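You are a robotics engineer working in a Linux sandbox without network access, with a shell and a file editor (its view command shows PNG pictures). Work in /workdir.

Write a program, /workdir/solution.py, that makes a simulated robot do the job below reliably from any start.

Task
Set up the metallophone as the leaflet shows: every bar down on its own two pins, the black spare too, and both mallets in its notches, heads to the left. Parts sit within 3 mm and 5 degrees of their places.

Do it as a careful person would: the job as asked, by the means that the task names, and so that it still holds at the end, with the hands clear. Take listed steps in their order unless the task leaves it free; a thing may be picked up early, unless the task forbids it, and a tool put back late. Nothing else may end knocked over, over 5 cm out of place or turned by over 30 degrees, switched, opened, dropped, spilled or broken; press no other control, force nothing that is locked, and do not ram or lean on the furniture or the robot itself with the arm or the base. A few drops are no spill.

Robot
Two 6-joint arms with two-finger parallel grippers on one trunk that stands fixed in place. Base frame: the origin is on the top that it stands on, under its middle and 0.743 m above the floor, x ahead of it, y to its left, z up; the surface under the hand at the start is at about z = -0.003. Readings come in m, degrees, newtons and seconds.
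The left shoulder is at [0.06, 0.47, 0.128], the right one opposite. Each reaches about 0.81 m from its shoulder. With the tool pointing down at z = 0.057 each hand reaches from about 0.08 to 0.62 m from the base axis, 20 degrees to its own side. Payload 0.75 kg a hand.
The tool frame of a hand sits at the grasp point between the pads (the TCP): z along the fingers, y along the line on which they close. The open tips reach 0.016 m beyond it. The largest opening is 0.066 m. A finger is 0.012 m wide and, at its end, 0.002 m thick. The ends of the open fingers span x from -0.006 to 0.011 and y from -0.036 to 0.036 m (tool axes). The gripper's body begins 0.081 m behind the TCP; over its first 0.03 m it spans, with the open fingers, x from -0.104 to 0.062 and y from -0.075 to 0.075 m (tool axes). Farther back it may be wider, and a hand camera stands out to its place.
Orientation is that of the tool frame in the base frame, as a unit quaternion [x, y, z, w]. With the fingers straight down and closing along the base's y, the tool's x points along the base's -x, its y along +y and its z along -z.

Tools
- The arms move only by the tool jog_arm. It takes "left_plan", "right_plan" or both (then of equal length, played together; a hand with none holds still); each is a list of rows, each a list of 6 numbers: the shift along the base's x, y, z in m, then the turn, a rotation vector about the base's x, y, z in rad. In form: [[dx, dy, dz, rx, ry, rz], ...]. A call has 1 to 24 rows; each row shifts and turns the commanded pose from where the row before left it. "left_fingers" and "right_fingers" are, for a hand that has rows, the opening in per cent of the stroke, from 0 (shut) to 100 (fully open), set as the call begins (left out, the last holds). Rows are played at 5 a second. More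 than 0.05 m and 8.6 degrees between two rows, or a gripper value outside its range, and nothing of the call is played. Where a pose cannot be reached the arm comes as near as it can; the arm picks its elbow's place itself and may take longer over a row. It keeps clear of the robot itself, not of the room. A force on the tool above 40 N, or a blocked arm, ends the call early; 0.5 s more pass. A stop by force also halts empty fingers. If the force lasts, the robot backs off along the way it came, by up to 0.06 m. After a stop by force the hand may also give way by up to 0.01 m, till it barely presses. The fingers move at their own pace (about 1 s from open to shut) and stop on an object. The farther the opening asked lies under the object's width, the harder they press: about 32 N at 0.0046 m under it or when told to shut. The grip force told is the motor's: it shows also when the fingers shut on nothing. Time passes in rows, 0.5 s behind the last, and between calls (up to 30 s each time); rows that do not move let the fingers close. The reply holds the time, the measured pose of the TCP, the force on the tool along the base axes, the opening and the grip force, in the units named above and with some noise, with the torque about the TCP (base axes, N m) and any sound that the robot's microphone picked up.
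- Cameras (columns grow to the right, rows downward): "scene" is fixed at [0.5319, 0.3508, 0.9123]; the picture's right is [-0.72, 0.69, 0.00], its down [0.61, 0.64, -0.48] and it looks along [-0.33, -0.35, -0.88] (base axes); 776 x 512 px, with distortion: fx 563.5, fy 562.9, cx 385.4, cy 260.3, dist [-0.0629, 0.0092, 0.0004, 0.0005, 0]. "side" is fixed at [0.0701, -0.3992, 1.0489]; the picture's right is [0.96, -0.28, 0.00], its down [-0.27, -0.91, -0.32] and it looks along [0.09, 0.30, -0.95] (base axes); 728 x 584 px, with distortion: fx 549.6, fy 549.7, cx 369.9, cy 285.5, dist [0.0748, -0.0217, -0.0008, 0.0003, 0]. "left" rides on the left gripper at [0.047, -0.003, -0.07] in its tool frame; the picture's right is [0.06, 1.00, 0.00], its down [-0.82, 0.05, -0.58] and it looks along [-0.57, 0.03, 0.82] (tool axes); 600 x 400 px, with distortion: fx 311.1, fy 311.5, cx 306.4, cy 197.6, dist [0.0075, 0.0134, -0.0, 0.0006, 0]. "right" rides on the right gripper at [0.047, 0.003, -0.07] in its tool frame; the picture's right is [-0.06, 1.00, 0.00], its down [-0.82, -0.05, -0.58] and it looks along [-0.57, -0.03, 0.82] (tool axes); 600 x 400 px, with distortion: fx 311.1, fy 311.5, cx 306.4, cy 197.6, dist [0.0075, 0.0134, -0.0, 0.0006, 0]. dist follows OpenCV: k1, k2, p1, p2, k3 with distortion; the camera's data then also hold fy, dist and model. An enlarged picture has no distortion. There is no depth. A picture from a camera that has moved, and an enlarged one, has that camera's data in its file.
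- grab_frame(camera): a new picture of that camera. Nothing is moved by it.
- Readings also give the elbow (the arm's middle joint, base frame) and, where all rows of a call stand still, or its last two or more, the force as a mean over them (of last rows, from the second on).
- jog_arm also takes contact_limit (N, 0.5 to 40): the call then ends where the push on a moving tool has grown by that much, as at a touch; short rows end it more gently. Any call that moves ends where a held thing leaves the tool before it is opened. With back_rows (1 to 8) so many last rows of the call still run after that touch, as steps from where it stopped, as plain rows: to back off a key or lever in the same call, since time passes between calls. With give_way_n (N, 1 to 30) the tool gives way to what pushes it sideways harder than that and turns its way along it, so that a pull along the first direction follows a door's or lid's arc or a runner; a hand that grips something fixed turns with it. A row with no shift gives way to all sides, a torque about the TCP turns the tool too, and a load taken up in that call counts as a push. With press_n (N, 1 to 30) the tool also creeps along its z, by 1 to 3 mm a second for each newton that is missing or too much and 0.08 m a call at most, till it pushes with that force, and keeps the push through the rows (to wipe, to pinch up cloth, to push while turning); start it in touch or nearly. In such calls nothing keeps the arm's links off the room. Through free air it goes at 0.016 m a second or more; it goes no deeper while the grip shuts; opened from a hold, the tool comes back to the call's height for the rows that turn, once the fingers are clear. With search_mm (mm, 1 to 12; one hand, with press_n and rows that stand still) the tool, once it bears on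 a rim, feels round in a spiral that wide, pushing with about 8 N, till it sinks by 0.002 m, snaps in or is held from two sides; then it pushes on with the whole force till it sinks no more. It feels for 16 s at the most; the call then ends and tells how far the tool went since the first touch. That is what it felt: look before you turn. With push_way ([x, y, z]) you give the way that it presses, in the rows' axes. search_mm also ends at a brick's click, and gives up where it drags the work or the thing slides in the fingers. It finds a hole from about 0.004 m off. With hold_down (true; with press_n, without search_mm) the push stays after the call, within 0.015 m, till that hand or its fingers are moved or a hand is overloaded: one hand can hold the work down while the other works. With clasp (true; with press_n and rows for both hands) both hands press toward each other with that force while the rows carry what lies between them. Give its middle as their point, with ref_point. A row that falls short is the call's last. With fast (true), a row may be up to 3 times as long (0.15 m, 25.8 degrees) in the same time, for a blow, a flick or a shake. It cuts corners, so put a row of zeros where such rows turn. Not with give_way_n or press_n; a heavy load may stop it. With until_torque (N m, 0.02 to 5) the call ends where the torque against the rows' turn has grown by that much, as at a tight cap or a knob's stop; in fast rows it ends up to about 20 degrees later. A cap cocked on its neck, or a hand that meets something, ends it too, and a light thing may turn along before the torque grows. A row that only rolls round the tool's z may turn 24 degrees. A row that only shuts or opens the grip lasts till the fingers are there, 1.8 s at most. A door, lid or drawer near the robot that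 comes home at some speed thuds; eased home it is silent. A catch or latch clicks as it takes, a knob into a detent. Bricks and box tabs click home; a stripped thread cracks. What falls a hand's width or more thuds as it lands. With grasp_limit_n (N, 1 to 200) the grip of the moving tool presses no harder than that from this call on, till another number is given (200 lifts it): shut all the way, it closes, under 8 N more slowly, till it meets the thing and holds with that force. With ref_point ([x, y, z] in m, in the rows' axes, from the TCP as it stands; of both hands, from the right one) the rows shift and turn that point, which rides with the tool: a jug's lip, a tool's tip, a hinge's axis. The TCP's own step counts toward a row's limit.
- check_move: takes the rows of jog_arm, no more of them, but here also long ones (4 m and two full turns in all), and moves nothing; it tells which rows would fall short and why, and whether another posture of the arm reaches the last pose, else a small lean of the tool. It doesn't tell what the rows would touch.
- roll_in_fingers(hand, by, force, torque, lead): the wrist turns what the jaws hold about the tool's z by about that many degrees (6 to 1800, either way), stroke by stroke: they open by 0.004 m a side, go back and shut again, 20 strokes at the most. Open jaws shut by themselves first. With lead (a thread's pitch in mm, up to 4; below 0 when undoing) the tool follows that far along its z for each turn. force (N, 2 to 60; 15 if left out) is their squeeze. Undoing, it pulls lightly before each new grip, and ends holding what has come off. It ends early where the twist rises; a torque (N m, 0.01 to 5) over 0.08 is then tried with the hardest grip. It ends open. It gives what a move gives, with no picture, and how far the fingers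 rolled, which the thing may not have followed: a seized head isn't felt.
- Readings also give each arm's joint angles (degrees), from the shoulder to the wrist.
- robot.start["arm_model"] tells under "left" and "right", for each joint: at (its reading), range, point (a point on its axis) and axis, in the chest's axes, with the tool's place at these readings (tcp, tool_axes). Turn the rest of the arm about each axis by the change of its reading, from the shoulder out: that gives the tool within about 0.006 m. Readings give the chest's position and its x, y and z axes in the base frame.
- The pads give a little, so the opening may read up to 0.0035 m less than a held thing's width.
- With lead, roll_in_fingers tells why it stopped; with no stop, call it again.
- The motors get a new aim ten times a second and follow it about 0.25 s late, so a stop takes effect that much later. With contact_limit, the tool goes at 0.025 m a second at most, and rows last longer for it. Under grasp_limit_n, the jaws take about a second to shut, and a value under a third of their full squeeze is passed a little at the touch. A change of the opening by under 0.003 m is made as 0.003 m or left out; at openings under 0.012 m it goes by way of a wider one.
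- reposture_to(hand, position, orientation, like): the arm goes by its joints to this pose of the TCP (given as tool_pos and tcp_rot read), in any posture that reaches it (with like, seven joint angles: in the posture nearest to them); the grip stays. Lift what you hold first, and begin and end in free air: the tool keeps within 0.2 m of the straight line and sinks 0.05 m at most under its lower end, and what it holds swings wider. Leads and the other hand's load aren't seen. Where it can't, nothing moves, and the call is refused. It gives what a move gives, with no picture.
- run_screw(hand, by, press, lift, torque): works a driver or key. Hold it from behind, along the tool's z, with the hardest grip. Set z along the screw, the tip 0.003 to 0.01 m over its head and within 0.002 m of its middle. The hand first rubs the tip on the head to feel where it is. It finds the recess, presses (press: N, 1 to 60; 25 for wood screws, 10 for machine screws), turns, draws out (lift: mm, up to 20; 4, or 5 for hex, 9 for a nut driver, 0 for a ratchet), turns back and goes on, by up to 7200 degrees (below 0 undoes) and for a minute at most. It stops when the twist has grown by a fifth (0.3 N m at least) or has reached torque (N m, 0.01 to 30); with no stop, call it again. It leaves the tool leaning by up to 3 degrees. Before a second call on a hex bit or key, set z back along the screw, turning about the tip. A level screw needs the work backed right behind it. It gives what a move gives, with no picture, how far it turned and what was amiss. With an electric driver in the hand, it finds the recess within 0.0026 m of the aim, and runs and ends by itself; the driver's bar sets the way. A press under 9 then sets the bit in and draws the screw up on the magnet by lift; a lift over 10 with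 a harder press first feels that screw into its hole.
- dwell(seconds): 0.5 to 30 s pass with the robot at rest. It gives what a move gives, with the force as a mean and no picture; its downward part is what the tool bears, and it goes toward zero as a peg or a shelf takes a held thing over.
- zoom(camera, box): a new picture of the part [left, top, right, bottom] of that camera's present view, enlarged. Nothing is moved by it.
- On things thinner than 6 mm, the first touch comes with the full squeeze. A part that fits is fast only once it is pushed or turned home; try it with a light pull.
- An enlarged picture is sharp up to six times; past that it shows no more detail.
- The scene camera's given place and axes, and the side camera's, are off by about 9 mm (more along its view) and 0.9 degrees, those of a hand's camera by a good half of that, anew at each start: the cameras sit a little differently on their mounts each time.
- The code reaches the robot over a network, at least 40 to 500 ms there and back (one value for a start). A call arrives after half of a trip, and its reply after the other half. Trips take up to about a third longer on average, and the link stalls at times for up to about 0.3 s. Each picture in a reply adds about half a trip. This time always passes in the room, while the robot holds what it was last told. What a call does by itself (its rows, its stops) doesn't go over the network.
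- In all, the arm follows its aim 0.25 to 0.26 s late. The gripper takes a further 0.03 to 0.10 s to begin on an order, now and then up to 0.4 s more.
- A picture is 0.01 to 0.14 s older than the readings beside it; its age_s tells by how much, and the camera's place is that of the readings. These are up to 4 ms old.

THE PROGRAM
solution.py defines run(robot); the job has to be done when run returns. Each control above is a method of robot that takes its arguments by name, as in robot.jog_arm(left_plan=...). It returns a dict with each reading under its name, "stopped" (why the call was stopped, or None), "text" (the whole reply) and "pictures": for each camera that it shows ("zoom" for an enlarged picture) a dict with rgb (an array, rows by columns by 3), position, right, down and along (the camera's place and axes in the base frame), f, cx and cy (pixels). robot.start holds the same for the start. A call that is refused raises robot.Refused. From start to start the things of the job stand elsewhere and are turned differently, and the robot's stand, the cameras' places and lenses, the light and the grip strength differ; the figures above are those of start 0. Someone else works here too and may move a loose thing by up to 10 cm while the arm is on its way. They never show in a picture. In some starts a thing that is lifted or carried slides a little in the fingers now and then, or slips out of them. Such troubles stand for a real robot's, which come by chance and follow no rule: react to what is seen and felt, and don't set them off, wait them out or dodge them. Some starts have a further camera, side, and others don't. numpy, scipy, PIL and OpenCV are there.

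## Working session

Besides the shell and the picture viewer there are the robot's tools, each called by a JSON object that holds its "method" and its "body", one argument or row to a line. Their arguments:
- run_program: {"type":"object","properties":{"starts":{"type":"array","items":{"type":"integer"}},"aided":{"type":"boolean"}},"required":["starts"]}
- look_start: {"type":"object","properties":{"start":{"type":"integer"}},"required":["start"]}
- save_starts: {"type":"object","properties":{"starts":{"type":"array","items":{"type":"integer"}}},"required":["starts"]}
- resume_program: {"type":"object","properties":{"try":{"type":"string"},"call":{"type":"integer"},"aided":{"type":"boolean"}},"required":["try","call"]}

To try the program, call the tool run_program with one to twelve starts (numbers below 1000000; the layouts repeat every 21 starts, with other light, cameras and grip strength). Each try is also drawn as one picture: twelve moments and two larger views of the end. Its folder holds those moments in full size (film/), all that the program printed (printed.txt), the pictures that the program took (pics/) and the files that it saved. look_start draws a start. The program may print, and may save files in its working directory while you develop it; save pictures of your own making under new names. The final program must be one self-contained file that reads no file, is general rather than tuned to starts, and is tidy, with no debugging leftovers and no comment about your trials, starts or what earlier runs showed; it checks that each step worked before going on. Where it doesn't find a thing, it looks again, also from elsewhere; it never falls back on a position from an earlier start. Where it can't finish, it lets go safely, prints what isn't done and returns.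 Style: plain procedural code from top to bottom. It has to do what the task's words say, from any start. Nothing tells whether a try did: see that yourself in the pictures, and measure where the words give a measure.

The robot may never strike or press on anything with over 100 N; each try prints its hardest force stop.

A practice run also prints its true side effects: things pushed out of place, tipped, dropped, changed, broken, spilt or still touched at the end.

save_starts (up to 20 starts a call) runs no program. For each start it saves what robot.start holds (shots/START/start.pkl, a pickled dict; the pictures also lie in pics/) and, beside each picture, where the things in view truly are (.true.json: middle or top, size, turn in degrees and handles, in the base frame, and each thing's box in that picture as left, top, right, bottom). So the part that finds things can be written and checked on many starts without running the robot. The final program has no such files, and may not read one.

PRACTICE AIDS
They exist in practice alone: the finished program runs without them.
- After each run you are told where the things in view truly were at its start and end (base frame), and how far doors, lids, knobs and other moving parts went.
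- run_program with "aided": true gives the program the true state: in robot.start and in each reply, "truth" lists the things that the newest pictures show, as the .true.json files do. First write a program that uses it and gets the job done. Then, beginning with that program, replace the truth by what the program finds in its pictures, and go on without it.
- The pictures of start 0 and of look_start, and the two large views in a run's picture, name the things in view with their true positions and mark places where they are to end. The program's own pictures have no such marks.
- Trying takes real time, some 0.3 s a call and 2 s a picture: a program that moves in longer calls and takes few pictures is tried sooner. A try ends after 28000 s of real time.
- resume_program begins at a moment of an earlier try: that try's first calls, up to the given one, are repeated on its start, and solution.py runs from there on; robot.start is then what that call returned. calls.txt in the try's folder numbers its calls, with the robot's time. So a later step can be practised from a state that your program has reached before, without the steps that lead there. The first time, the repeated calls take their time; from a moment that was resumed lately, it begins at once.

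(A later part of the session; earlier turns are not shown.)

View /workdir/ends0.png

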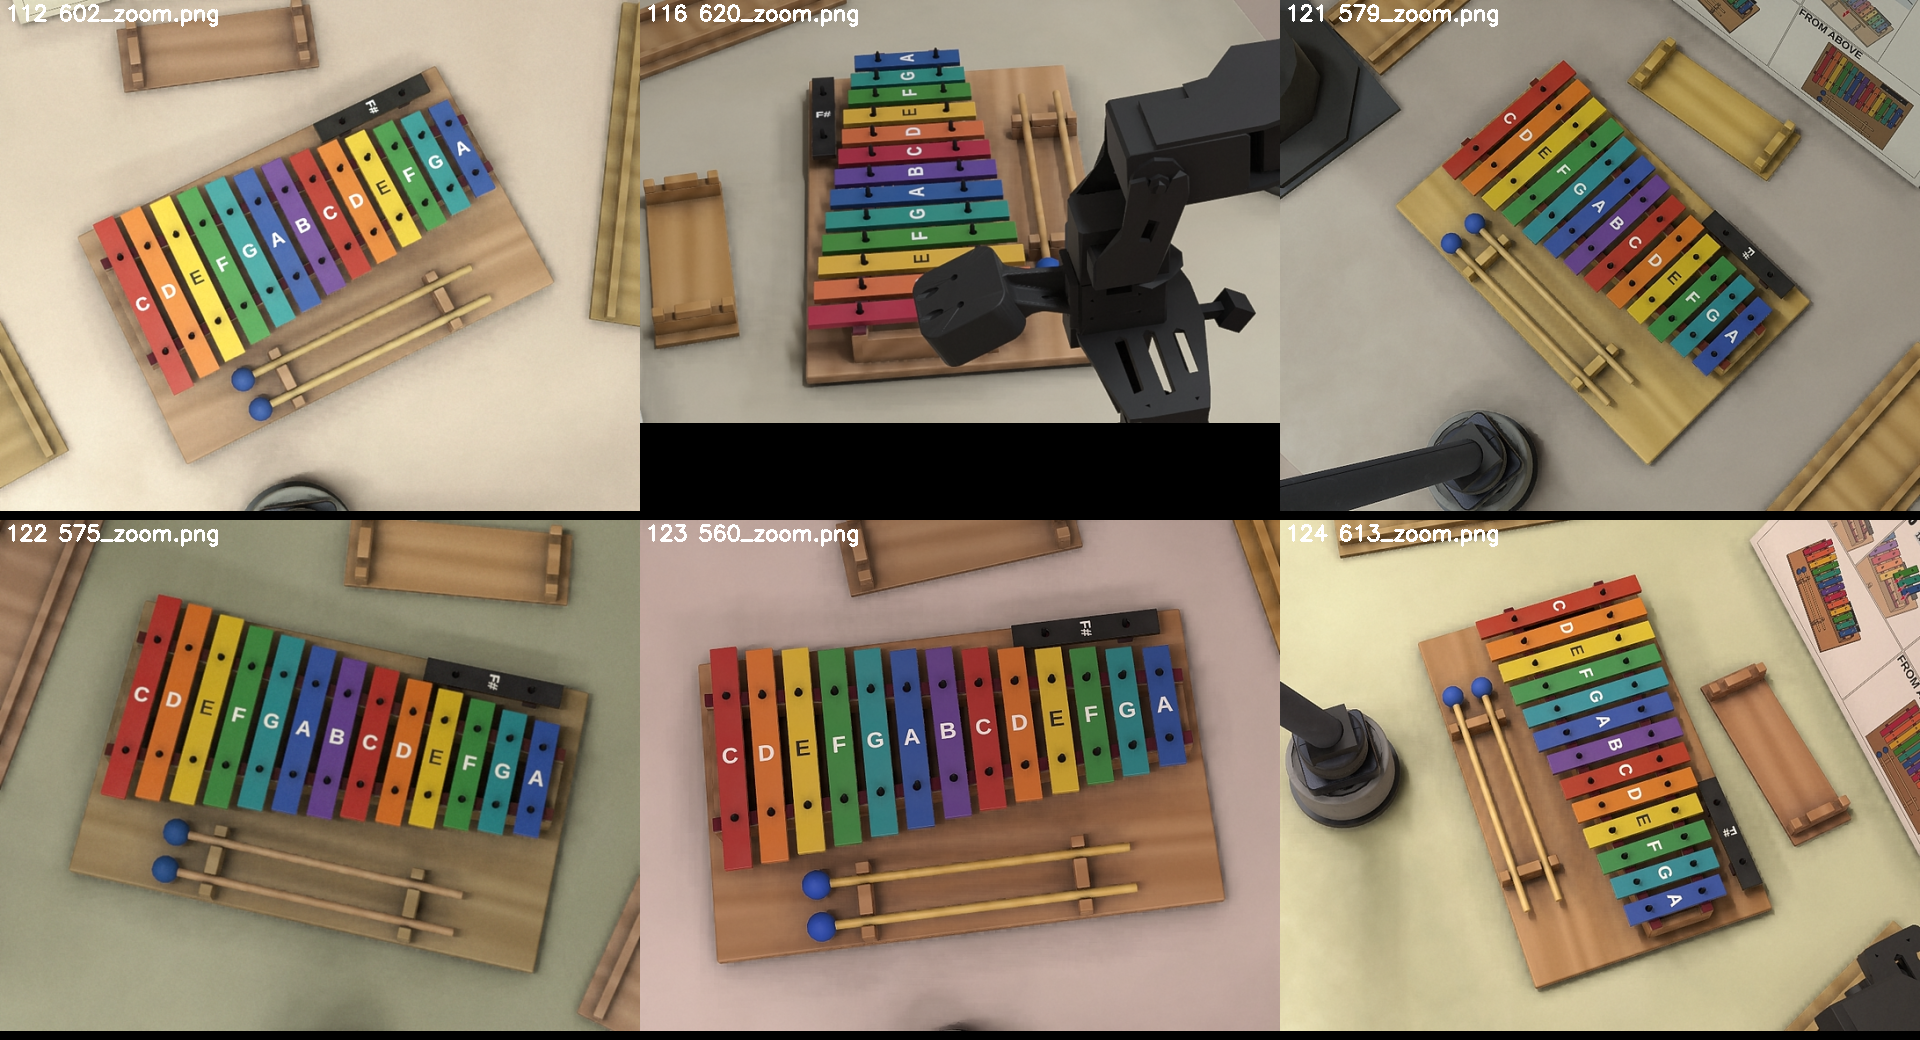

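View /workdir/ends1.png

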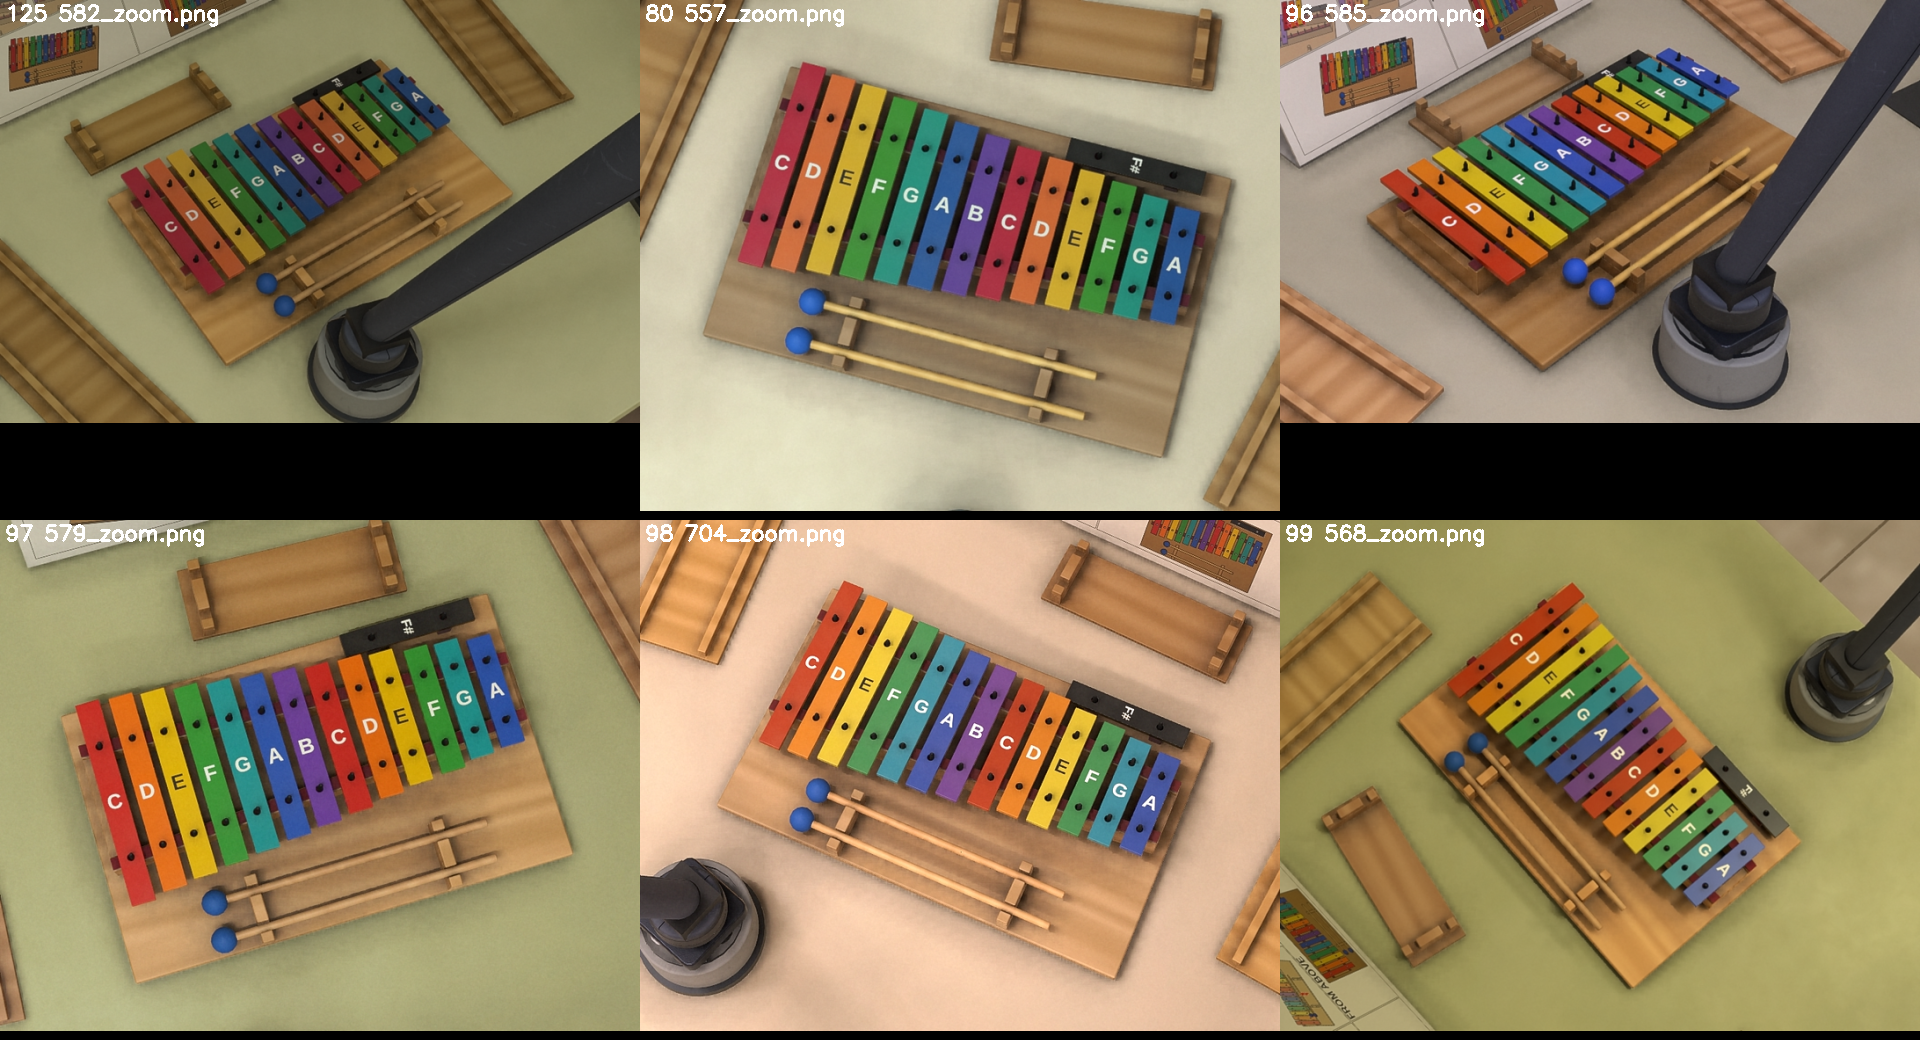

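View /workdir/runs/048_start116/film.png

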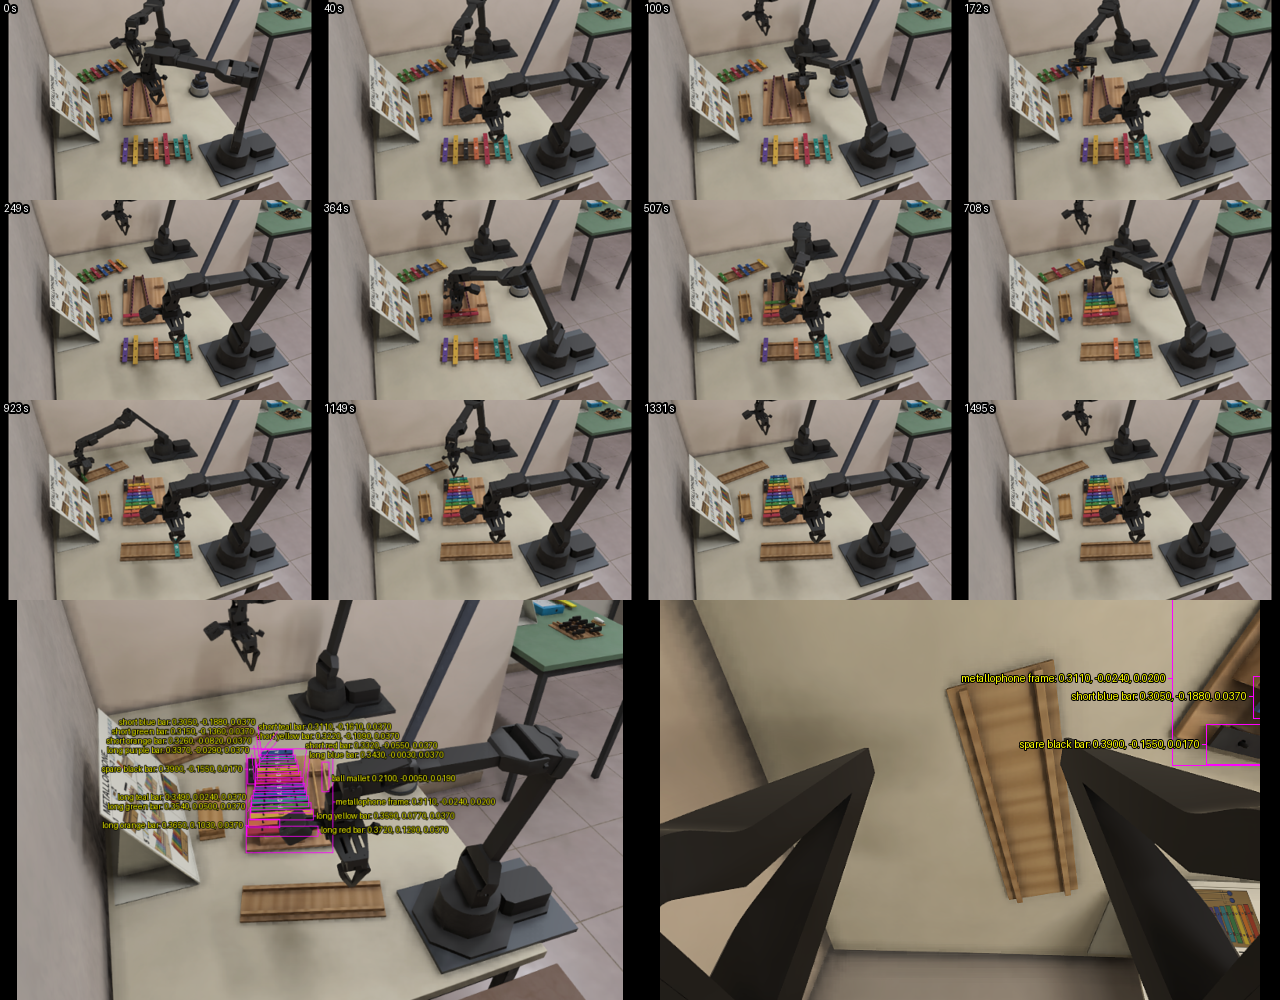

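```bash
cd /workdir && grep -n "out of reach" solution.py; sed -n 395,590p runs/048_start116/calls.txt | cut -c1-150
```

```text
1616:        raise Setback('the %s is out of reach' % part.name)
1938:        raise Setback('the %s stands on edge out of reach' % bar.name)
2052:        raise Setback('the %s is out of reach' % part.name)
395 1008.0 s jog_arm
396 1008.3 s grab_frame
397 1012.3 s jog_arm
398 1012.6 s grab_frame
399 1015.1 s jog_arm
400 1017.1 s jog_arm
401 1019.5 s jog_arm
402 1020.7 s jog_arm
403 1022.8 s jog_arm
404 1023.1 s grab_frame
405 1034.3 s jog_arm
406 1040.0 s jog_arm
407 1040.2 s grab_frame
408 1048.2 s jog_arm
409 1052.1 s jog_arm
410 1052.4 s grab_frame
411 1055.5 s jog_arm
412 1055.8 s grab_frame
413 1057.9 s jog_arm
414 1060.3 s jog_arm
415 1061.9 s jog_arm
416 1066.2 s jog_arm
417 1066.5 s grab_frame
418 1070.9 s jog_arm
419 1071.2 s grab_frame
420 1075.7 s jog_arm
421 1077.3 s jog_arm
422 1079.7 s jog_arm
423 1081.3 s jog_arm
424 1085.7 s jog_arm
425 1090.5 s jog_arm
426 1090.8 s grab_frame
427 1094.2 s jog_arm
428 1098.0 s jog_arm
429 1098.3 s grab_frame
430 1101.5 s jog_arm
431 1101.8 s grab_frame
432 1104.6 s jog_arm
433 1104.9 s grab_frame
434 1107.1 s jog_arm
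435 1109.5 s jog_arm
436 1111.4 s jog_arm
437 1112.4 s jog_arm
438 1118.0 s jog_arm
439 1123.6 s jog_arm
440 1123.9 s grab_frame
441 1129.2 s jog_arm
442 1129.5 s grab_frame
443 1134.0 s jog_arm
444 1134.3 s grab_frame
445 1138.1 s jog_arm
446 1138.4 s grab_frame
447 1141.2 s jog_arm
448 1143.2 s jog_arm
449 1145.7 s jog_arm
450 1146.9 s jog_arm
451 1148.9 s jog_arm
452 1149.2 s grab_frame
453 1153.1 s jog_arm
454 1158.7 s jog_arm
455 1164.3 s jog_arm
456 1164.6 s grab_frame
457 1166.6 s jog_arm
458 1170.5 s jog_arm
459 1170.8 s grab_frame
460 1173.9 s jog_arm
461 1174.2 s grab_frame
462 1176.4 s jog_arm
463 1178.8 s jog_arm
464 1180.4 s jog_arm
465 1182.0 s jog_arm
466 1187.6 s jog_arm
467 1193.2 s jog_arm
468 1193.5 s grab_frame
469 1199.0 s jog_arm
470 1199.3 s grab_frame
471 1203.9 s jog_arm
472 1204.2 s grab_frame
473 1207.4 s jog_arm
474 1207.7 s grab_frame
475 1210.2 s jog_arm
476 1211.8 s jog_arm
477 1214.2 s jog_arm
478 1215.5 s jog_arm
479 1217.5 s jog_arm
480 1217.8 s grab_frame
481 1222.4 s jog_arm
482 1228.0 s jog_arm
483 1228.3 s grab_frame
484 1232.6 s grab_frame
485 1236.6 s grab_frame
486 1240.7 s grab_frame
487 1244.8 s grab_frame
488 1248.9 s grab_frame
489 1252.9 s grab_frame
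490 1257.1 s grab_frame
491 1261.1 s grab_frame
492 1265.1 s grab_frame
493 1267.0 s grab_frame
494 1273.0 s jog_arm
495 1273.3 s grab_frame
496 1275.5 s jog_arm
497 1277.1 s jog_arm
498 1281.1 s jog_arm
499 1281.4 s grab_frame
500 1284.9 s jog_arm
501 1285.2 s grab_frame
502 1287.3 s jog_arm
503 1289.7 s jog_arm
504 1291.5 s jog_arm
505 1295.8 s jog_arm
506 1296.1 s grab_frame
507 1301.8 s jog_arm
508 1302.1 s grab_frame
509 1306.6 s jog_arm
510 1306.9 s grab_frame
511 1310.6 s jog_arm
512 1310.9 s grab_frame
513 1313.1 s jog_arm
514 1314.8 s jog_arm
515 1317.2 s jog_arm
516 1318.8 s jog_arm
517 1320.8 s jog_arm
518 1321.1 s grab_frame
519 1326.4 s jog_arm
520 1326.7 s grab_frame
521 1330.9 s grab_frame
522 1335.1 s zoom
523 1338.3 s zoom
524 1344.8 s jog_arm
525 1345.1 s grab_frame
526 1349.0 s jog_arm
527 1349.3 s grab_frame
528 1353.0 s jog_arm
529 1353.3 s grab_frame
530 1358.7 s jog_arm
531 1362.5 s jog_arm
532 1362.8 s grab_frame
533 1366.6 s jog_arm
534 1366.9 s grab_frame
535 1370.7 s jog_arm
536 1371.0 s grab_frame
537 1376.2 s jog_arm
538 1376.5 s grab_frame
539 1378.6 s jog_arm
540 1382.6 s jog_arm
541 1382.9 s grab_frame
542 1386.3 s jog_arm
543 1386.6 s grab_frame
544 1388.8 s jog_arm
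545 1391.2 s jog_arm
546 1392.9 s jog_arm
547 1396.7 s jog_arm
548 1397.0 s grab_frame
549 1402.6 s jog_arm
550 1402.9 s grab_frame
551 1407.6 s jog_arm
552 1407.9 s grab_frame
553 1411.7 s jog_arm
554 1412.0 s grab_frame
555 1414.4 s jog_arm
556 1416.9 s jog_arm
557 1419.3 s jog_arm
558 1420.9 s jog_arm
559 1422.9 s jog_arm
560 1423.2 s grab_frame
561 1428.0 s jog_arm
562 1428.3 s grab_frame
563 1433.9 s jog_arm
564 1434.2 s grab_frame
565 1438.5 s grab_frame
566 1442.7 s zoom
567 1446.0 s zoom
568 1452.7 s jog_arm
569 1453.0 s grab_frame
570 1456.9 s jog_arm
571 1457.2 s grab_frame
572 1460.9 s jog_arm
573 1461.2 s grab_frame
574 1466.7 s jog_arm
575 1470.5 s jog_arm
576 1470.8 s grab_frame
577 1474.6 s jog_arm
578 1474.9 s grab_frame
579 1478.6 s jog_arm
580 1478.9 s grab_frame
581 1484.0 s jog_arm
582 1484.3 s grab_frame
583 1488.8 s jog_arm
584 1489.1 s grab_frame
585 1494.6 s jog_arm
```

```bash
cd /workdir && wc -l src/*.py && cat src/h_job.py
```

```text
   101 src/a_head.py
   131 src/b_model.py
   267 src/c_track.py
   291 src/d_arm.py
   229 src/e_find.py
   403 src/f_sight.py
   216 src/g_plan.py
   482 src/h_job.py
   105 src/z_debug.py
  2225 total


# ---------------------------------------------------------------- taking and setting down

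def look_from(job, arm, T, part):
    """Takes a picture of a part from a tool pose, and places it by the frame if that is there."""
    take_turn(job, arm)
    travel(arm, T)
    view = look(arm)
    if over_frame(job, part.T, 0):
        need_frame(job, arm, view, 1)
    return view


def lookout(move, T, ahead):
    """The pose of the hand above its grip on a part at T, as far ahead toward its camera as the arm allows."""
    for share in (1, 0.5, 0):
        there = above(move.arm, T @ pose((0, share * ahead * move.way, 0)) @ move.grip)
        if joints_for(move.arm, there) is not None:
            break
    return there


def hover_pose(part, move):
    """The pose of the open hand over a part from which its camera sees that well."""
    return lookout(move, level(part.T), 0.012 if part.is_bar else 0.08 + move.way * (0.092 - move.place))


def hover_over(job, part, move):
    return look_from(job, move.arm, hover_pose(part, move), part)


def gauge_slope(job, mallet, move):
    """Looks at a mallet from two sides, since its height and slope hardly show in one picture."""
    arm, T, sights = move.arm, mallet.T, []
    for roll in (-20, 20, 0):
        side = lifted(arm, rolled(T, roll) @ inv(T) @ hover_pose(mallet, move))
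        if joints_for(arm, side, 9 * DEG) is not None and room_for_hand(job, side[None])[0] > 0.02:
            view = look_from(job, arm, side, mallet)
            found = spot(job, view, around(T, 0.25), mallet, T[2, 3])
            sights += [(view.T[:3, 3], seen) for thing, seen, score in found if thing is mallet and score > 0.5]
        if len(sights) == 2:
            fit = fit_part(job, view, mallet, crossing(sights), (1, 2, 2), (1, 1, 0.5), 3)
            mallet.T = level(fit.T) if fit.found else T
            return


def note_seat(job, part, T):
    """Counts a part as seated if this pose has it down in its seat, and tells whether it does."""
    miss = moved(inv(job.frame @ part.seat) @ T, part.keys) - part.keys
    seated = norm(miss[:, :2] / part.play).max() < 1 and np.abs(miss[:, 2]).max() < 3.5 * MM
    if seated:
        rest = inv(job.frame) @ T
        part.rest = flat(*rest[:2, 3], part.seat[2, 3], yaw_of(rest))
    return seated


def sight_seated(job, view, part):
    """Tells whether a seated part still shows in its seat, and notes how it lies within its play there."""
    fit = fit_part(job, view, part, job.frame @ part.rest, (1, 1 if part.is_bar else 2.5, 0.2), (0.2, 0.2, 0.8))
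    return fit.found and note_seat(job, part, fit.T)


def inspect(job, part, move):
    """Looks at a part from above and brings what is known of it up to date."""
    view = hover_over(job, part, move)
    if not sight_part(job, view, part):
        part.ruled_out.append(part.T[:2, 3])
        part.score, part.strayed_from = 0.0, part.T if part.strayed_from is None else part.strayed_from
        raise Setback('the %s is not where it was seen' % part.name)
    if part.is_bar:
        read_letter(view, part)
    if not to_be_turned(part):
        note_seat(job, part, part.T)
    for other in job.parts:
        if other is not part and other.rest is not None and gap_between(job.frame @ other.rest, part, part.T) < 0.06:
            sight_seated(job, view, other)


def holds(arm, part):
    return part.width - part.sinks < arm.width < part.width + 0.5 * MM


def line_up(job, part, move):
    """Brings the open fingers right over a part, look by look; tells whether they got there."""
    arm, poised = move.arm, shifted(move.grip, UP * (part.thick + DEPTH + 0.012))
    start = above(arm, part.T @ move.grip)
    if norm(step_between(tool_pose(arm), start) * [1, 1, 0, 0.1, 0.1, 0.1]) > 0.035:
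        travel(arm, start, 0)
    jog(arm, np.zeros((1, 6)), move.opening)
    for attempt in range(7):
        come_down(arm, part.T @ poised)
        if (tool_pose(arm) - part.T @ poised)[2, 3] > 9 * MM or not sight_again(job, arm, part):
            return False
        miss = twist_of(inv(part.T @ poised) @ tool_pose(arm))
        if abs(miss[1]) < (move.opening - part.width) * (0.3 + 0.03 * attempt) and norm(miss[:3]) < 9 * MM:
            return True
    return False


def reach_for(job, part, move, deeper):
    """Lowers the lined-up fingers on both sides of a part; tells whether they got there."""
    arm, held_back, leeway = move.arm, 0.0, MM if deeper < 0 else 2.5 * MM + deeper / 2
    move.grip = shifted(move.grip, -UP * deeper)
    for attempt in range(3):
        go(arm, part.T @ move.grip, 0.005, settle=3)
        held_back += (tool_pose(arm) - part.T @ move.grip)[2, 3]
        sight_again(job, arm, part)
        too_high = (tool_pose(arm) - part.T @ move.grip)[2, 3] / leeway
        if -1 < too_high < 0.8 + 0.4 * attempt or (held_back > 5.5 * MM and too_high > -2):
            break
    return too_high < 2


def shut_on(part, move):
    """Shuts the fingers on a part, which they turn square to themselves."""
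    arm = move.arm
    jog(arm, np.zeros((3, 6)), 0.0)
    if not holds(arm, part):
        jog(arm, np.zeros((2, 6)), max(move.opening, arm.width + 5 * MM))
        raise Setback('the fingers did not get hold of the %s' % part.name)
    grip = inv(tool_pose(arm)) @ part.T
    along = unit(grip[:3, 1] * [1, 0, 1])
    across = np.array([0, np.sign(grip[1, 0]), 0]) if part.is_bar else unit(grip[:3, 0] - along * (along @ grip[:3, 0]))
    middle = moved(grip, (0, move.place, 0)) * [1, 0, 1] - along * move.place
    arm.held, arm.grip = part, pose(middle, np.array([across, along, np.cross(across, along)]).T)
    arm.move, move.source = move, arm.joints


def grasp(job, part, move):
    job.touched, deeper = True, extra_depth(job, part, move)
    part.missed.append(move.place)
    if not (line_up(job, part, move) and reach_for(job, part, move, deeper)):
        raise Setback('the fingers did not get down beside the %s' % part.name)
    shut_on(part, move)
    part.missed.pop()


def draw_up(arm):
    """Lifts the hand; a load that reaches under the shoulder is first drawn out from there."""
    T = shifted(tool_pose(arm), UP * 0.021)
    go(arm, T, 0.005, settle=0)
    if off_shoulder(arm, T) is not T:
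        go(arm, off_shoulder(arm, T), 0.005, settle=0)
    rise(arm)


def watch(job, arm, scale):
    """Where the held part is, seen together with the frame."""
    if not holds(arm, arm.held):
        raise Setback('the %s has left the fingers' % arm.held.name)
    view = look(arm)
    sight_load(job, arm, view, scale)
    need_frame(job, arm, view, scale)
    return tool_pose(arm) @ arm.grip


def let_go(arm, opening):
    part, arm.held = arm.held, None
    part.T = level(tool_pose(arm) @ arm.grip)
    arm.move.grip = inv(part.T) @ tool_pose(arm)
    jog(arm, np.zeros((3, 6)), opening)
    draw_up(arm)


def slip_in(job, arm, goal):
    """Lowers the held part from right above its seat; tells whether the seat has taken it, and lifts it off if not.

    A round stick that is well past the corner of its notch drops in by itself.
    """
    part = arm.held
    for _ in range(2):
        go(arm, shifted(goal, UP * (part.entry - 7 * MM)) @ inv(arm.grip), 0.003)
        aside, heights = misfit(part, watch(job, arm, 0.6), goal)
        if aside < 2.5 * MM and heights.max() < part.entry - 3.5 * MM:
            go(arm, shifted(tool_pose(arm), -UP * (heights.mean() + 0.5 * MM)), 0.003, settle=2)
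            return True
        if not part.is_bar and aside < 3.5 * MM and heights.min() < 2.5 * MM and heights.max() < 5.7 * MM:
            return True
        if aside > 2 * MM or (not part.is_bar and np.ptp(heights) > 4.5 * MM):
            break
    go(arm, shifted(tool_pose(arm), UP * (part.entry + 8 * MM - heights.min())), 0.005)
    watch(job, arm, 1)
    return False


def held_amiss(arm):
    """Whether the load has swung far in the fingers, or is a mallet that they hold just where it has to lie in a notch.

    More of a swing is put up with after other grips have failed.
    """
    part = arm.held
    at_notch = not part.is_bar and np.abs(part.keys[:, 1] - moved(inv(arm.grip), TIP)[1]).min() < 0.012
    return at_notch or abs((arm.move.grip @ arm.grip)[2, 1]) > 0.3 + 0.1 * len(part.missed)


def seat_load(job, arm, seat):
    """Steers the held part till its keys are right above their seats, and sets it down; a new try swings it a little."""
    part, goal, swings = arm.held, seat, cycle((0.35, -0.35, 0, 0.7, -0.7))
    for attempt in range(12):
        if held_amiss(arm):
            arm.move.tries = 2
            raise Setback('the %s has to be taken anew' % part.name)
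        come_down(arm, shifted(goal, UP * (part.entry + 4.5 * MM)) @ inv(arm.grip), 0.85 if attempt else 1.0)
        aside, heights = misfit(part, watch(job, arm, 0.4 if attempt else 0.7), goal)
        lined_up = aside < (1.3 + 0.06 * attempt) * MM and np.ptp(heights) < (3 if part.is_bar else 6) * MM
        if lined_up and heights.mean() < part.entry + 0.009:
            if slip_in(job, arm, goal):
                return let_go(arm, part.release)
            goal = seat @ flat(0, 0, 0, next(swings) * DEG)
    job.frame_in_doubt = True
    raise Setback('the %s does not go into its seat' % part.name)


def lay_down(job, arm, T):
    """Lowers the hand over a place on the frame's board till it or its load touches, and lets go."""
    go(arm, shifted(T, UP * (BOARD * MM + 0.03 - lowest_point(arm, T))), settle=3)
    watch(job, arm, 0.7)
    held_back, gap = 0.0, 1.0
    while gap > 1.5 * MM and held_back < 7 * MM:
        go(arm, shifted(T, UP * (BOARD * MM - lowest_point(arm, T))), 0.004, settle=3)
        gap = lowest_point(arm, tool_pose(arm)) - BOARD * MM
        held_back += gap
    let_go(arm, arm.held.width + 0.012)


def take_over(job, bar, move):
    """Steers the open fingers to a bar that the other hand holds up, look by look, and shuts them."""
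    arm, gaps = move.arm, [0.05, 0.02, 0.0]
    for attempt in range(9):
        miss = sight_offered(job, arm, bar, attempt == 0) @ move.grip @ pose(-UP * gaps[0])
        miss = twist_of(inv(miss) @ tool_pose(arm))
        if norm(miss / [0.007, 0.003, 0.002, 0.07, 0.07, 0.07]) < (2.5 if gaps[0] else 1):
            gaps.pop(0)
        if not gaps:
            return shut_on(bar, move)
        go(arm, bar.T @ move.grip @ pose(-UP * gaps[0]), 0.006)
    raise Setback('the %s hand does not get to the %s' % (arm.name, bar.name))


def turn_over(job, giver):
    """Passes a bar that was taken face down to the other hand, which then holds it face up; returns that arm."""
    bar, taker = giver.held, next(arm for arm in job.arms if arm is not giver)
    bar.turnings += 1
    meeting, move = plan_hand_over(job, giver, taker)
    take_turn(job, giver)
    rise(giver, 0.15)
    travel(giver, meeting @ OVER @ inv(giver.grip))
    bar.T = tool_pose(giver) @ giver.grip @ OVER
    travel(taker, bar.T @ move.grip @ pose((0.02, 0, -0.08)))
    take_over(job, bar, move)
    giver.held, bar.face_down, move.source = None, False, joints_for(taker, job.frame @ move.goal @ move.grip)
    jog(giver, np.zeros((3, 6)), 0.05)
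    go(giver, tool_pose(giver) @ pose(-UP * 0.05), settle=0)
    return taker


def put_back(job, arm):
    """Returns the held part to where it was taken from."""
    take_turn(job, arm)
    arm.held.missed.append(arm.move.place)
    arm.held.score = 0.0
    travel(arm, above(arm, tool_at(arm, arm.move.source + arm.offset)[0]))
    T = tool_at(arm, arm.move.source + arm.offset)[0]
    come_down(arm, off_shoulder(arm, shifted(T, UP * 0.012)))
    go(arm, T, 0.004)
    let_go(arm, arm.move.opening)


def give_up_load(job):
    """Lowers a hand that still holds a part where it is, step by step till something touches, and lets go."""
    for arm in job.arms:
        while arm.held is not None:
            before = tool_pose(arm)
            go(arm, shifted(before, -UP * 6 * MM), 0.004, settle=3)
            if (before - tool_pose(arm))[2, 3] < 2 * MM or lowest_point(arm, tool_pose(arm)) < 2 * MM:
                let_go(arm, arm.held.release)


def note_losses(job):
    """A part that has left the fingers is first looked for under the hand."""
    for arm in job.arms:
        if arm.held is not None and arm.width < max(arm.held.width - 5.2 * MM, 1.5 * MM):
            T = tool_pose(arm) @ arm.grip
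            arm.held.T = flat(*T[:2, 3], 0.03 if over_frame(job, T, 0) else 0.012, yaw_of(T))
            arm.held.ruled_out, arm.held.strayed_from, arm.held = [], arm.held.T, None


# ---------------------------------------------------------------- the job

def lay_flat(job, bar):
    """Takes a bar that stands on edge by its faces, and leans it over on the frame's board so that it comes to lie on one."""
    quarter = 90 * np.sign(bar.T[2, 0])
    upright = SimpleNamespace(**{**vars(bar), 'T': rolled(bar.T, quarter), 'width': bar.thick, 'belly': bar.width / 2,
                                 'shape': placed(bar.shape[:1], rolled(pose(), -quarter))})
    bar.score, lean = 0.0, quarter * (-0.42 if bar.face_down else 0.42)
    goals = [rolled(shifted(place, UP * (upright.belly - bar.belly)), lean) for place in lay_bys(job, bar)]
    move = goals and best_move(job, upright, upright.T, goals, np.zeros(len(goals)), bar.grips[-1] * lean >= 0)
    if not move:
        raise Setback('the %s stands on edge out of reach' % bar.name)
    hover_over(job, upright, move)
    grasp(job, upright, move)
    draw_up(move.arm)
    deliver(job, move.arm)
    bar.T, bar.score = shifted(upright.T, UP * (bar.belly - upright.belly)), SURE


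def coax_free(job, bar, move):
    """Draws a bar that lies tight against something toward the bare table, with the shut fingers on its top."""
    arm = move.arm
    bar.missed.append(move.place)
    way = bar.T[:3, 0] * bare_side(look(arm), bar)
    if line_up(job, bar, move):
        jog(arm, np.zeros((3, 6)), 0.0)
        go(arm, bar.T @ shifted(move.grip, UP * (bar.thick + DEPTH - 3 * MM)), 0.004)
        go(arm, shifted(tool_pose(arm), way * 0.018), 0.003)


def choose_upper(job, mallet):
    """The two mallets are alike, so of two that lie together the upper one goes first."""
    for other in loose_parts(job, mallet):
        mine, its = (moved(part.T, part.ends.mean(0)) for part in (mallet, other))
        if not other.is_bar and norm((its - mine)[:2]) < 0.022 and its[2] > mine[2]:
            mallet.T, other.T = other.T, mallet.T


def fetch(job, part):
    """Finds a part, looks at it closely and takes it, unless it sits in its seat or has to be freed or laid flat first."""
    if part.score < SURE:
        search(job, part)
    move = plan_move(job, part)
    for _ in range(4):
        arm, expected = move.arm, part.T
        inspect(job, part, move)
        surprise = norm((part.T - expected)[:2, 3])
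        if part.rest is not None:
            return
        if on_edge(part.T) and on_edge(expected) and surprise < 0.015:
            return lay_flat(job, part)
        if not part.is_bar:
            choose_upper(job, part)
            if troubled(part) and over_frame(job, part.T, 0):
                gauge_slope(job, part, move)
        move = plan_move(job, part)
        if move.arm is arm and surprise < 0.05 and not on_edge(part.T):
            if hemmed_in(job, part):
                coax_free(job, part, move)
            else:
                grasp(job, part, move)
            return draw_up(arm)


def deliver(job, arm):
    """Takes the held part to its seat or to a place on the way."""
    part, move = arm.held, arm.move
    goal = job.frame @ move.goal
    take_turn(job, arm)
    travel(arm, lookout(move, goal, 0.016 * part.is_bar))
    watch(job, arm, 1)
    if move.seating:
        seat_load(job, arm, goal)
        inspect(job, part, move)
    else:
        lay_down(job, arm, goal @ move.grip)


def get_ready(job, part=None):
    """Frees the hands of other parts and of a grip that has failed twice, and settles where the frame and the arms are."""
    for arm in job.arms:
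        if arm.held is not None and (arm.held is not part or arm.move.tries >= 2):
            put_back(job, arm)
    if job.frame_in_doubt:
        locate_frame(job)
    for arm in job.arms:
        if arm.adrift:
            calibrate(job, arm)


def advance(job, part):
    """One go at a part, from whatever state the last one has left."""
    get_ready(job, part)
    if all(arm.held is None for arm in job.arms):
        fetch(job, part)
    for arm in job.arms:
        if arm.held is part:
            arm.move.tries += 1
            return deliver(job, turn_over(job, arm) if to_be_turned(part) else arm)


def attempt(job, step, *details):
    """Runs a step and tells whether it went through."""
    try:
        step(job, *details)
        return True
    except (Setback, job.robot.Refused) as trouble:
        print('Setback:', trouble)
        note_losses(job)
        return False


def set_up(job, part):
    for _ in range(9):
        if part.rest is None and part.goes < 20:
            part.goes += 1
            attempt(job, advance, part)


def centre(job, part):
    """Draws a mallet that lies in its notches along them to its place."""
    get_ready(job, part)
    along, shift, part.T = job.frame[:3, 0], (part.seat - part.rest)[0, 3], job.frame @ part.rest
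    move = best_move(job, part, part.T, [part.T])
    if move is None:
        raise Setback('the %s is out of reach' % part.name)
    arm, part.rest = move.arm, None
    hover_over(job, part, move)
    grasp(job, part, move)
    goal = shifted(tool_pose(arm), shift * along + 1.5 * MM * UP)
    for _ in range(5):
        go(arm, goal, 0.002)
        if abs((goal - tool_pose(arm))[:3, 3] @ along) < 0.6 * MM:
            break
    let_go(arm, part.release)
    inspect(job, part, move)


def off_centre(part, limit):
    return not part.is_bar and part.rest is not None and abs((part.seat - part.rest)[0, 3]) > limit


def stand_clear(job):
    for arm in job.arms:
        if arm.held is not None:
            put_back(job, arm)
    for arm in job.arms:
        park(arm)


def review(job):
    """Looks over the whole instrument; a part that doesn't show in its seat is to be looked at closely again."""
    locate_frame(job)
    stand_clear(job)
    doubted = [part for part in job.parts if part.rest is not None]
    for camera in job.cameras:
        wide = view_of(job.robot.start['pictures'][camera])
        corners = project(wide, moved(inv(wide.T) @ job.frame, list(product((-0.22, 0.22), (-0.15, 0.15), (0, 0.06)))))
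        box = np.clip([corners.min(0), corners.max(0)], 0, wide.size - 1).astype(int).ravel().tolist()
        view = aligned(job, view_of(job.robot.zoom(camera=camera, box=box)['pictures']['zoom']))
        doubted = [part for part in doubted if not sight_seated(job, view, part)]
        if not doubted:
            return
    get_ready(job)
    for part in doubted:
        part.T, part.rest = job.frame @ part.rest, None


def run(robot):
    cameras = [camera for camera in ('side', 'scene') if camera in robot.start['pictures']]
    job = SimpleNamespace(robot=robot, arms=[make_arm(robot, 'left'), make_arm(robot, 'right')], cameras=cameras,
                          parts=leaflet_steps(), frame=None, frame_shape=frame_shape(), frame_in_doubt=True, misled=0,
                          touched=False)
    for part in job.parts:
        part.grips = grips_for(part)
    attempt(job, get_ready)
    for camera in cameras:
        note_places(job, aligned(job, view_of(robot.start['pictures'][camera])), job.parts[0])
    for part in job.parts:
        set_up(job, part)
    for _ in range(5):
        attempt(job, stand_clear)
        job.touched = not attempt(job, review)
        for part in job.parts:
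            set_up(job, part)
            if off_centre(part, 1.6 * MM):
                attempt(job, centre, part)
                set_up(job, part)
        if not job.touched:
            break
    if not any(attempt(job, stand_clear) for _ in range(3)):
        attempt(job, give_up_load)
    missing = [part.name for part in job.parts if part.rest is None or part.face_down or off_centre(part, 3 * MM)]
    print('Not done: ' + ', '.join(missing) if missing else 'The metallophone is set up.')
```

```bash
cd /workdir && cat src/g_plan.py; ls runs/048_start116/pics | sed -n 490,540p | tr '\n' ' '; cat mp.py
```

```text
# ---------------------------------------------------------------- choosing the arm, the grip and the way

DEPTH = 2 * MM
OVER = np.diag([-1.0, 1.0, -1.0, 1.0])


def grips_for(part):
    """Tool poses in a part's axes, with the way that the camera faces along it and where along it the tips are."""
    places, rolls = np.arange(60, 171, 22) * MM, (0, -12, 12, -24, 24)
    if part.is_bar:
        places, rolls = np.r_[-66:-18:12, -18:18:6, 18:67:12] * MM, (0, -7, 7, -14, 14)
        places = places[np.abs(places) < part.length / 2 - 6 * MM]
    grips = []
    for way, pitch, roll in product((1, -1), (0, -10, 10, -20, 20, -30, 30), rolls):
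        R = turn((0, roll * DEG, 0)) @ turn((pitch * DEG, 0, 0)) @ turn(UP * -way * np.pi / 2) @ DOWN
        deep = part.thick / 2 + DEPTH + part.is_bar * part.width / 2 * np.sin(abs(roll) * DEG)
        grips += [(pose((0, place, 0), R) @ pose(UP * deep - TIP), way, place, roll) for place in places]
    return [np.array(column) for column in zip(*grips)]


def riding(tools, points):
    """Where points of the hand are at each of many tool poses."""
    return points @ tools[:, :3, :3].transpose(0, 2, 1) + tools[:, None, :3, 3]


def room_for_fingers(tools, opening, width, shape):
    """For each tool pose, how near the fingers come to a shape as they go down and shut."""
    inside = list(product((-5, 5), np.linspace(width / 2, opening / 2, 3) / MM, (0, -7, -14)))
    outside = [(x * (5 + 0.27 * up) - 0.1 * up, opening / 2 / MM + 1.7 + 0.37 * up, -up) for x in (-1, 0, 1)
               for up in (0, 7, 15, 25, 40)]
    points = np.array([(x, side * y, z) for x, y, z in inside + outside for side in (-1, 1)]) * MM + TIP
    points = riding(tools, points)
    middle = points.reshape(-1, 3).mean(0)
    near = [s for s in shape if distance_to([s], middle) < norm(points - middle).max() + 0.01]
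    return distance_to(near, points).min(1)


def room_for_hand(job, tools):
    """For each tool pose, how near the gripper's body comes to the frame, the racks and the robot's own post."""
    bulk = placed([block(0, 20, 185, 95, 0, FELT + PIN_HEIGHT, 'wood', 0)], job.frame)
    bulk += [block(0, 0, 900, 900, 0, 28, 'wood', 0)]
    bulk += [block(0, 0, 45, 45, 0, 100, 'black', 0), block(-20, 0, 35, 20, 0, 400, 'black', 0)]
    body = np.array(list(product((-104, -50, 0, 62), (-75, 0, 75), (-81,)))) * MM
    return distance_to(bulk, riding(tools, body)).min(1)


def loose_parts(job, but):
    return [part for part in job.parts if part is not but and part.rest is None and part.score >= 0.5]


def obstacles(job, part):
    """The solids that the fingers have to keep clear of, but for the flat tops that parts lie on."""
    loose = [s for other in loose_parts(job, part) for s in placed(other.shape, other.T)]
    return placed(scenery(job, part)[1:], job.frame) + loose


def room_at_shoulders(job, tools, opening):
    """For each tool pose, how far the fingers are from the zones around the arms' feet that they may not enter."""
    corners = np.array(list(product((-0.007, 0.007), (-opening / 2 - 0.008, opening / 2 + 0.008), (-0.025,))))
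    return np.min([norm((riding(tools, corners) - arm.points[1])[..., :2]) for arm in job.arms], (0, 2)) - 0.131


def lack(room, wanted, scale):
    return ((wanted * MM - room).clip(0) / (scale * MM)) ** 2


def stance_costs(job, part, T, grips, openings, use):
    """For a part at T: what each grip costs with each arm (inf if that can't do it), and the best opening for it."""
    tools = T @ grips
    high = tools + pose(UP * max(TRAVEL - T[2, 3], 0.04)) - np.eye(4)
    low = np.array([stretch(arm, tools) for arm in job.arms])
    reach = np.maximum(low, [stretch(arm, high) - 6 * MM for arm in job.arms])
    lean = np.arccos(np.clip(-tools[:, 2, 2], -1, 1))
    costs = lack(REACH - reach, 37, 35) + lack(low, 195, 10) + (lean / (22 * DEG)) ** 2
    costs += [lack(ELBOW_ROOM - elbow_out(arm, high), 0, 12) for arm in job.arms]
    costs[(reach > REACH - 3 * MM) | (low < FOLDED) | ~use] = np.inf
    open_to, live = np.full(len(grips), openings[0]), np.isfinite(costs).any(0)
    if live.any():
        shape, tools, cramp = obstacles(job, part), tools[live], []
        for opening in openings:
            room = np.minimum(room_for_fingers(tools, opening, part.width, shape), (opening - part.width) / 2)
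            cramp.append(lack(room, 5, 3) + lack(room, 8, 30) + lack(room_at_shoulders(job, tools, opening), 20, 10))
        open_to[live] = np.array(openings)[np.argmin(cramp, 0)]
        costs[:, live] += np.min(cramp, 0) + lack(room_for_hand(job, tools), 15, 7)
    return costs, open_to


def posture_cost(job, arm, T, opening):
    """What a tool pose costs as the robot itself reckons it, by its readings; inf if the joints can't take it."""
    joints = joints_for(arm, T, 9 * DEG)
    return np.inf if joints is None else lack(room_at_shoulders(job, tool_at(arm, joints)[0][None], opening), 13, 3.5)[0]


def best_move(job, part, start, goals, onward=None, allowed=True):
    """The cheapest way to carry a part with one grip to one of its seats, or of other goals with their onward costs."""
    (grips, ways, places, rolls), seating = part.grips, onward is None
    if part.is_bar:
        hole = part.keys[1, 1] - ways * places + TIP[0]
        liking = np.minimum(((hole - 0.02) / 0.016) ** 2, 9 if seating else 2) + (np.abs(places) - 0.018).clip(0) / 0.008
        liking += places.clip(-0.018, 0.018) * start[2, 1] / (1.5 * MM) + (rolls / 7) ** 2
    else:
        liking = ((places - (0.09 if part.missed else 0.11)) / 0.05) ** 2 + 4 * (ways < 0)
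    liking = liking + sum(2 * (np.abs(places - place) < 7 * MM) for place in part.missed)
    use = (rolls == 0) | (not (seating and part.is_bar))
    slack = np.array([5] if len(part.missed) % 2 else [20, 13, 8, 5]) * MM
    taking, openings = stance_costs(job, part, start, grips, part.width + slack, use)
    taking = np.where(allowed, taking, np.inf)
    use = np.isfinite(taking).any(0)
    if not seating:
        use &= (taking + liking).min(0) < (taking + liking).min() + 8
    costs = np.array([taking + liking + stance_costs(job, part, goal, grips, [part.release], use)[0] for goal in goals])
    costs += 0 if seating else np.reshape(onward, (-1, 1, 1))
    for k, arm in enumerate(job.arms):
        facing = (start @ grips)[:, :3, 0] @ tool_pose(arm)[:3, 0]
        costs[:, k] += 0.6 if arm.parked else 0.25 * (1 - facing)
    best, least = None, np.inf
    for g, a, k in zip(*np.unravel_index(np.argsort(costs, None)[:300], costs.shape)):
        if costs[g, a, k] >= least:
            break
        cost = costs[g, a, k] + sum(posture_cost(job, job.arms[a], T @ grips[k], openings[k]) for T in (start, goals[g]))
        if cost < least:
            best, least = SimpleNamespace(cost=cost, arm=job.arms[a], grip=grips[k], way=ways[k], place=places[k], tries=0,
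                                          opening=openings[k], goal=inv(job.frame) @ goals[g], seating=seating), cost
    return best


def seats_of(job, part):
    rolls = (0,) if part.is_bar else (0, -12, 12, -24, 24, -36, 36)
    return [rolled(job.frame @ part.seat, roll) for roll in rolls]


def lay_bys(job, part):
    """Free places on the frame's board where a part can be laid down, the roomiest first."""
    x, y, yaw = (v.ravel() for v in np.meshgrid(np.arange(-150, 151, 10) * MM, np.arange(-100, -39, 6) * MM,
                                                np.arange(0, 180, 10) * DEG))
    half = norm(part.ends[1] - part.ends[0]) / 2
    local = [(a, b) for a in (-0.01, 0.01) for b in np.linspace(-half, half, 15)]
    across, along = np.array(local + [(a, b) for a in (-0.024, 0.024) for b in (-0.02, 0, 0.02)]).T
    cos, sin = np.cos(yaw)[:, None], np.sin(yaw)[:, None]
    points = np.stack(np.broadcast_arrays(x[:, None] + cos * across - sin * along, y[:, None] + sin * across + cos * along,
                                          np.reshape([0.025, 0.045], (2, 1, 1))), -1)
    low = [s for s in placed(obstacles(job, part), inv(job.frame)) if s.colour != 'pin']
    room = np.minimum(distance_to(low, points).min((0, 2)), (y + 0.118 - 0.02 * np.abs(np.cos(yaw))) / 2).clip(None, 0.02)
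    best = [k for k in apart(np.c_[x, y, 0.06 * yaw], room - 0.02 * np.abs(x), 0.035, 9) if room[k] > 5 * MM]
    height = BOARD * MM + part.belly
    return [job.frame @ flat(x[k], y[k], height, yaw[k] + flip) @ pose(-part.ends.mean(0)) for k in best for flip in (0, np.pi)]


def relays_for(job, part):
    """The free places from which a part can be seated, each with what that costs."""
    relays = [(place, best_move(job, part, place, seats_of(job, part))) for place in lay_bys(job, part)]
    return [(place, move.cost + 3) for place, move in relays if move]


def on_edge(T):
    return abs(T[2, 0]) > 0.64


def extra_depth(job, part, move):
    """How much deeper than usual to grip: less on a bar that may lie on another, more on a mallet of doubtful height."""
    if part.is_bar:
        there = part.T @ pose((0, move.place, 0))
        piled = any(other.is_bar and gap_between(there, other, other.T) < 0.022 for other in loose_parts(job, part))
        return -(DEPTH + MM) * piled
    tip = moved(part.T @ move.grip, TIP)
    room = min(tip[2], distance_to(placed(scenery(job, part), job.frame), tip))
    return np.clip(room - MM, 0, 5 * MM) * troubled(part)


def hemmed_in(job, part):
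    """Whether a bar lies on the table and has just been missed twice."""
    return part.is_bar and len(part.missed) % 3 == 2 and part.T[2, 3] < 0.01 and not over_frame(job, part.T, 0)


def to_be_turned(part):
    return part.face_down and part.turnings < 5


def plan_move(job, part):
    """Straight to the seat if one grip does that well, else by way of a place where it can be taken anew."""
    if to_be_turned(part) or on_edge(part.T):
        T = level(part.T) if on_edge(part.T) else part.T
        options = [best_move(job, part, T, [T], [0])]
    else:
        options = [best_move(job, part, part.T, seats_of(job, part))]
        if options[0] is None or options[0].cost > 9:
            relays = relays_for(job, part)
            options.append(relays and best_move(job, part, part.T, *zip(*relays)))
    options = [move for move in options if move]
    if not options:
        part.score = 0.0
        raise Setback('the %s is out of reach' % part.name)
    return min(options, key=lambda move: move.cost)


def wrist_strain(arm, T):
    """How far a tool pose twists the wrist, or straightens it so that it can't be steered."""
    joints = joints_for(arm, T, 15 * DEG)
    return np.inf if joints is None else norm(joints[[3, 5]]) + 6 * max(40 * DEG - joints[4], 0)


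def plan_hand_over(job, giver, taker):
    """The pose in the air at which the taker gets a bar by its other face, and its move from there to the board."""
    bar, (_, ways, places, rolls) = giver.held, giver.held.grips
    beside = (ways * (places - giver.move.place) > 0.035) & (rolls == 0)
    allowed = np.array([beside & (arm is taker) for arm in job.arms])
    moves = [best_move(job, bar, place, [place], [onward], allowed) for place, onward in relays_for(job, bar)]
    facing = turn((-np.sign(taker.points[1, 1]) * np.pi / 2, 0, 0))
    meetings = [pose((MIDDLE, 0, 0.22), facing @ turn(UP * spin * DEG)) for spin in range(0, 360, 30)]
    for move in sorted(filter(None, moves), key=lambda move: move.cost):
        strains = [max(wrist_strain(taker, T @ move.grip), wrist_strain(giver, T @ OVER @ inv(giver.grip))) for T in meetings]
        if min(strains) < np.inf:
            return meetings[np.argmin(strains)], move
    raise Setback('the hands cannot pass the %s' % bar.name)
import sys,glob,cv2,numpy as np
cols=int(sys.argv[1]); sc=float(sys.argv[2]); d=sys.argv[3]; ims=[]
for n in sys.argv[4:]:
    f=sorted(glob.glob(f'runs/{d}/pics/{int(n):03d}_*.png'))[0]
    im=cv2.resize(cv2.imread(f),(int(600*sc),int(400*sc)),interpolation=cv2.INTER_AREA); cv2.putText(im,n,(5,20),0,0.7,(255,255,255),2); ims.append(im)
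ims+=[np.zeros_like(ims[0])]*(-len(ims)%cols)
cv2.imwrite('m0.png',np.vstack([np.hstack(ims[k:k+cols]) for k in range(0,len(ims),cols)]))
```

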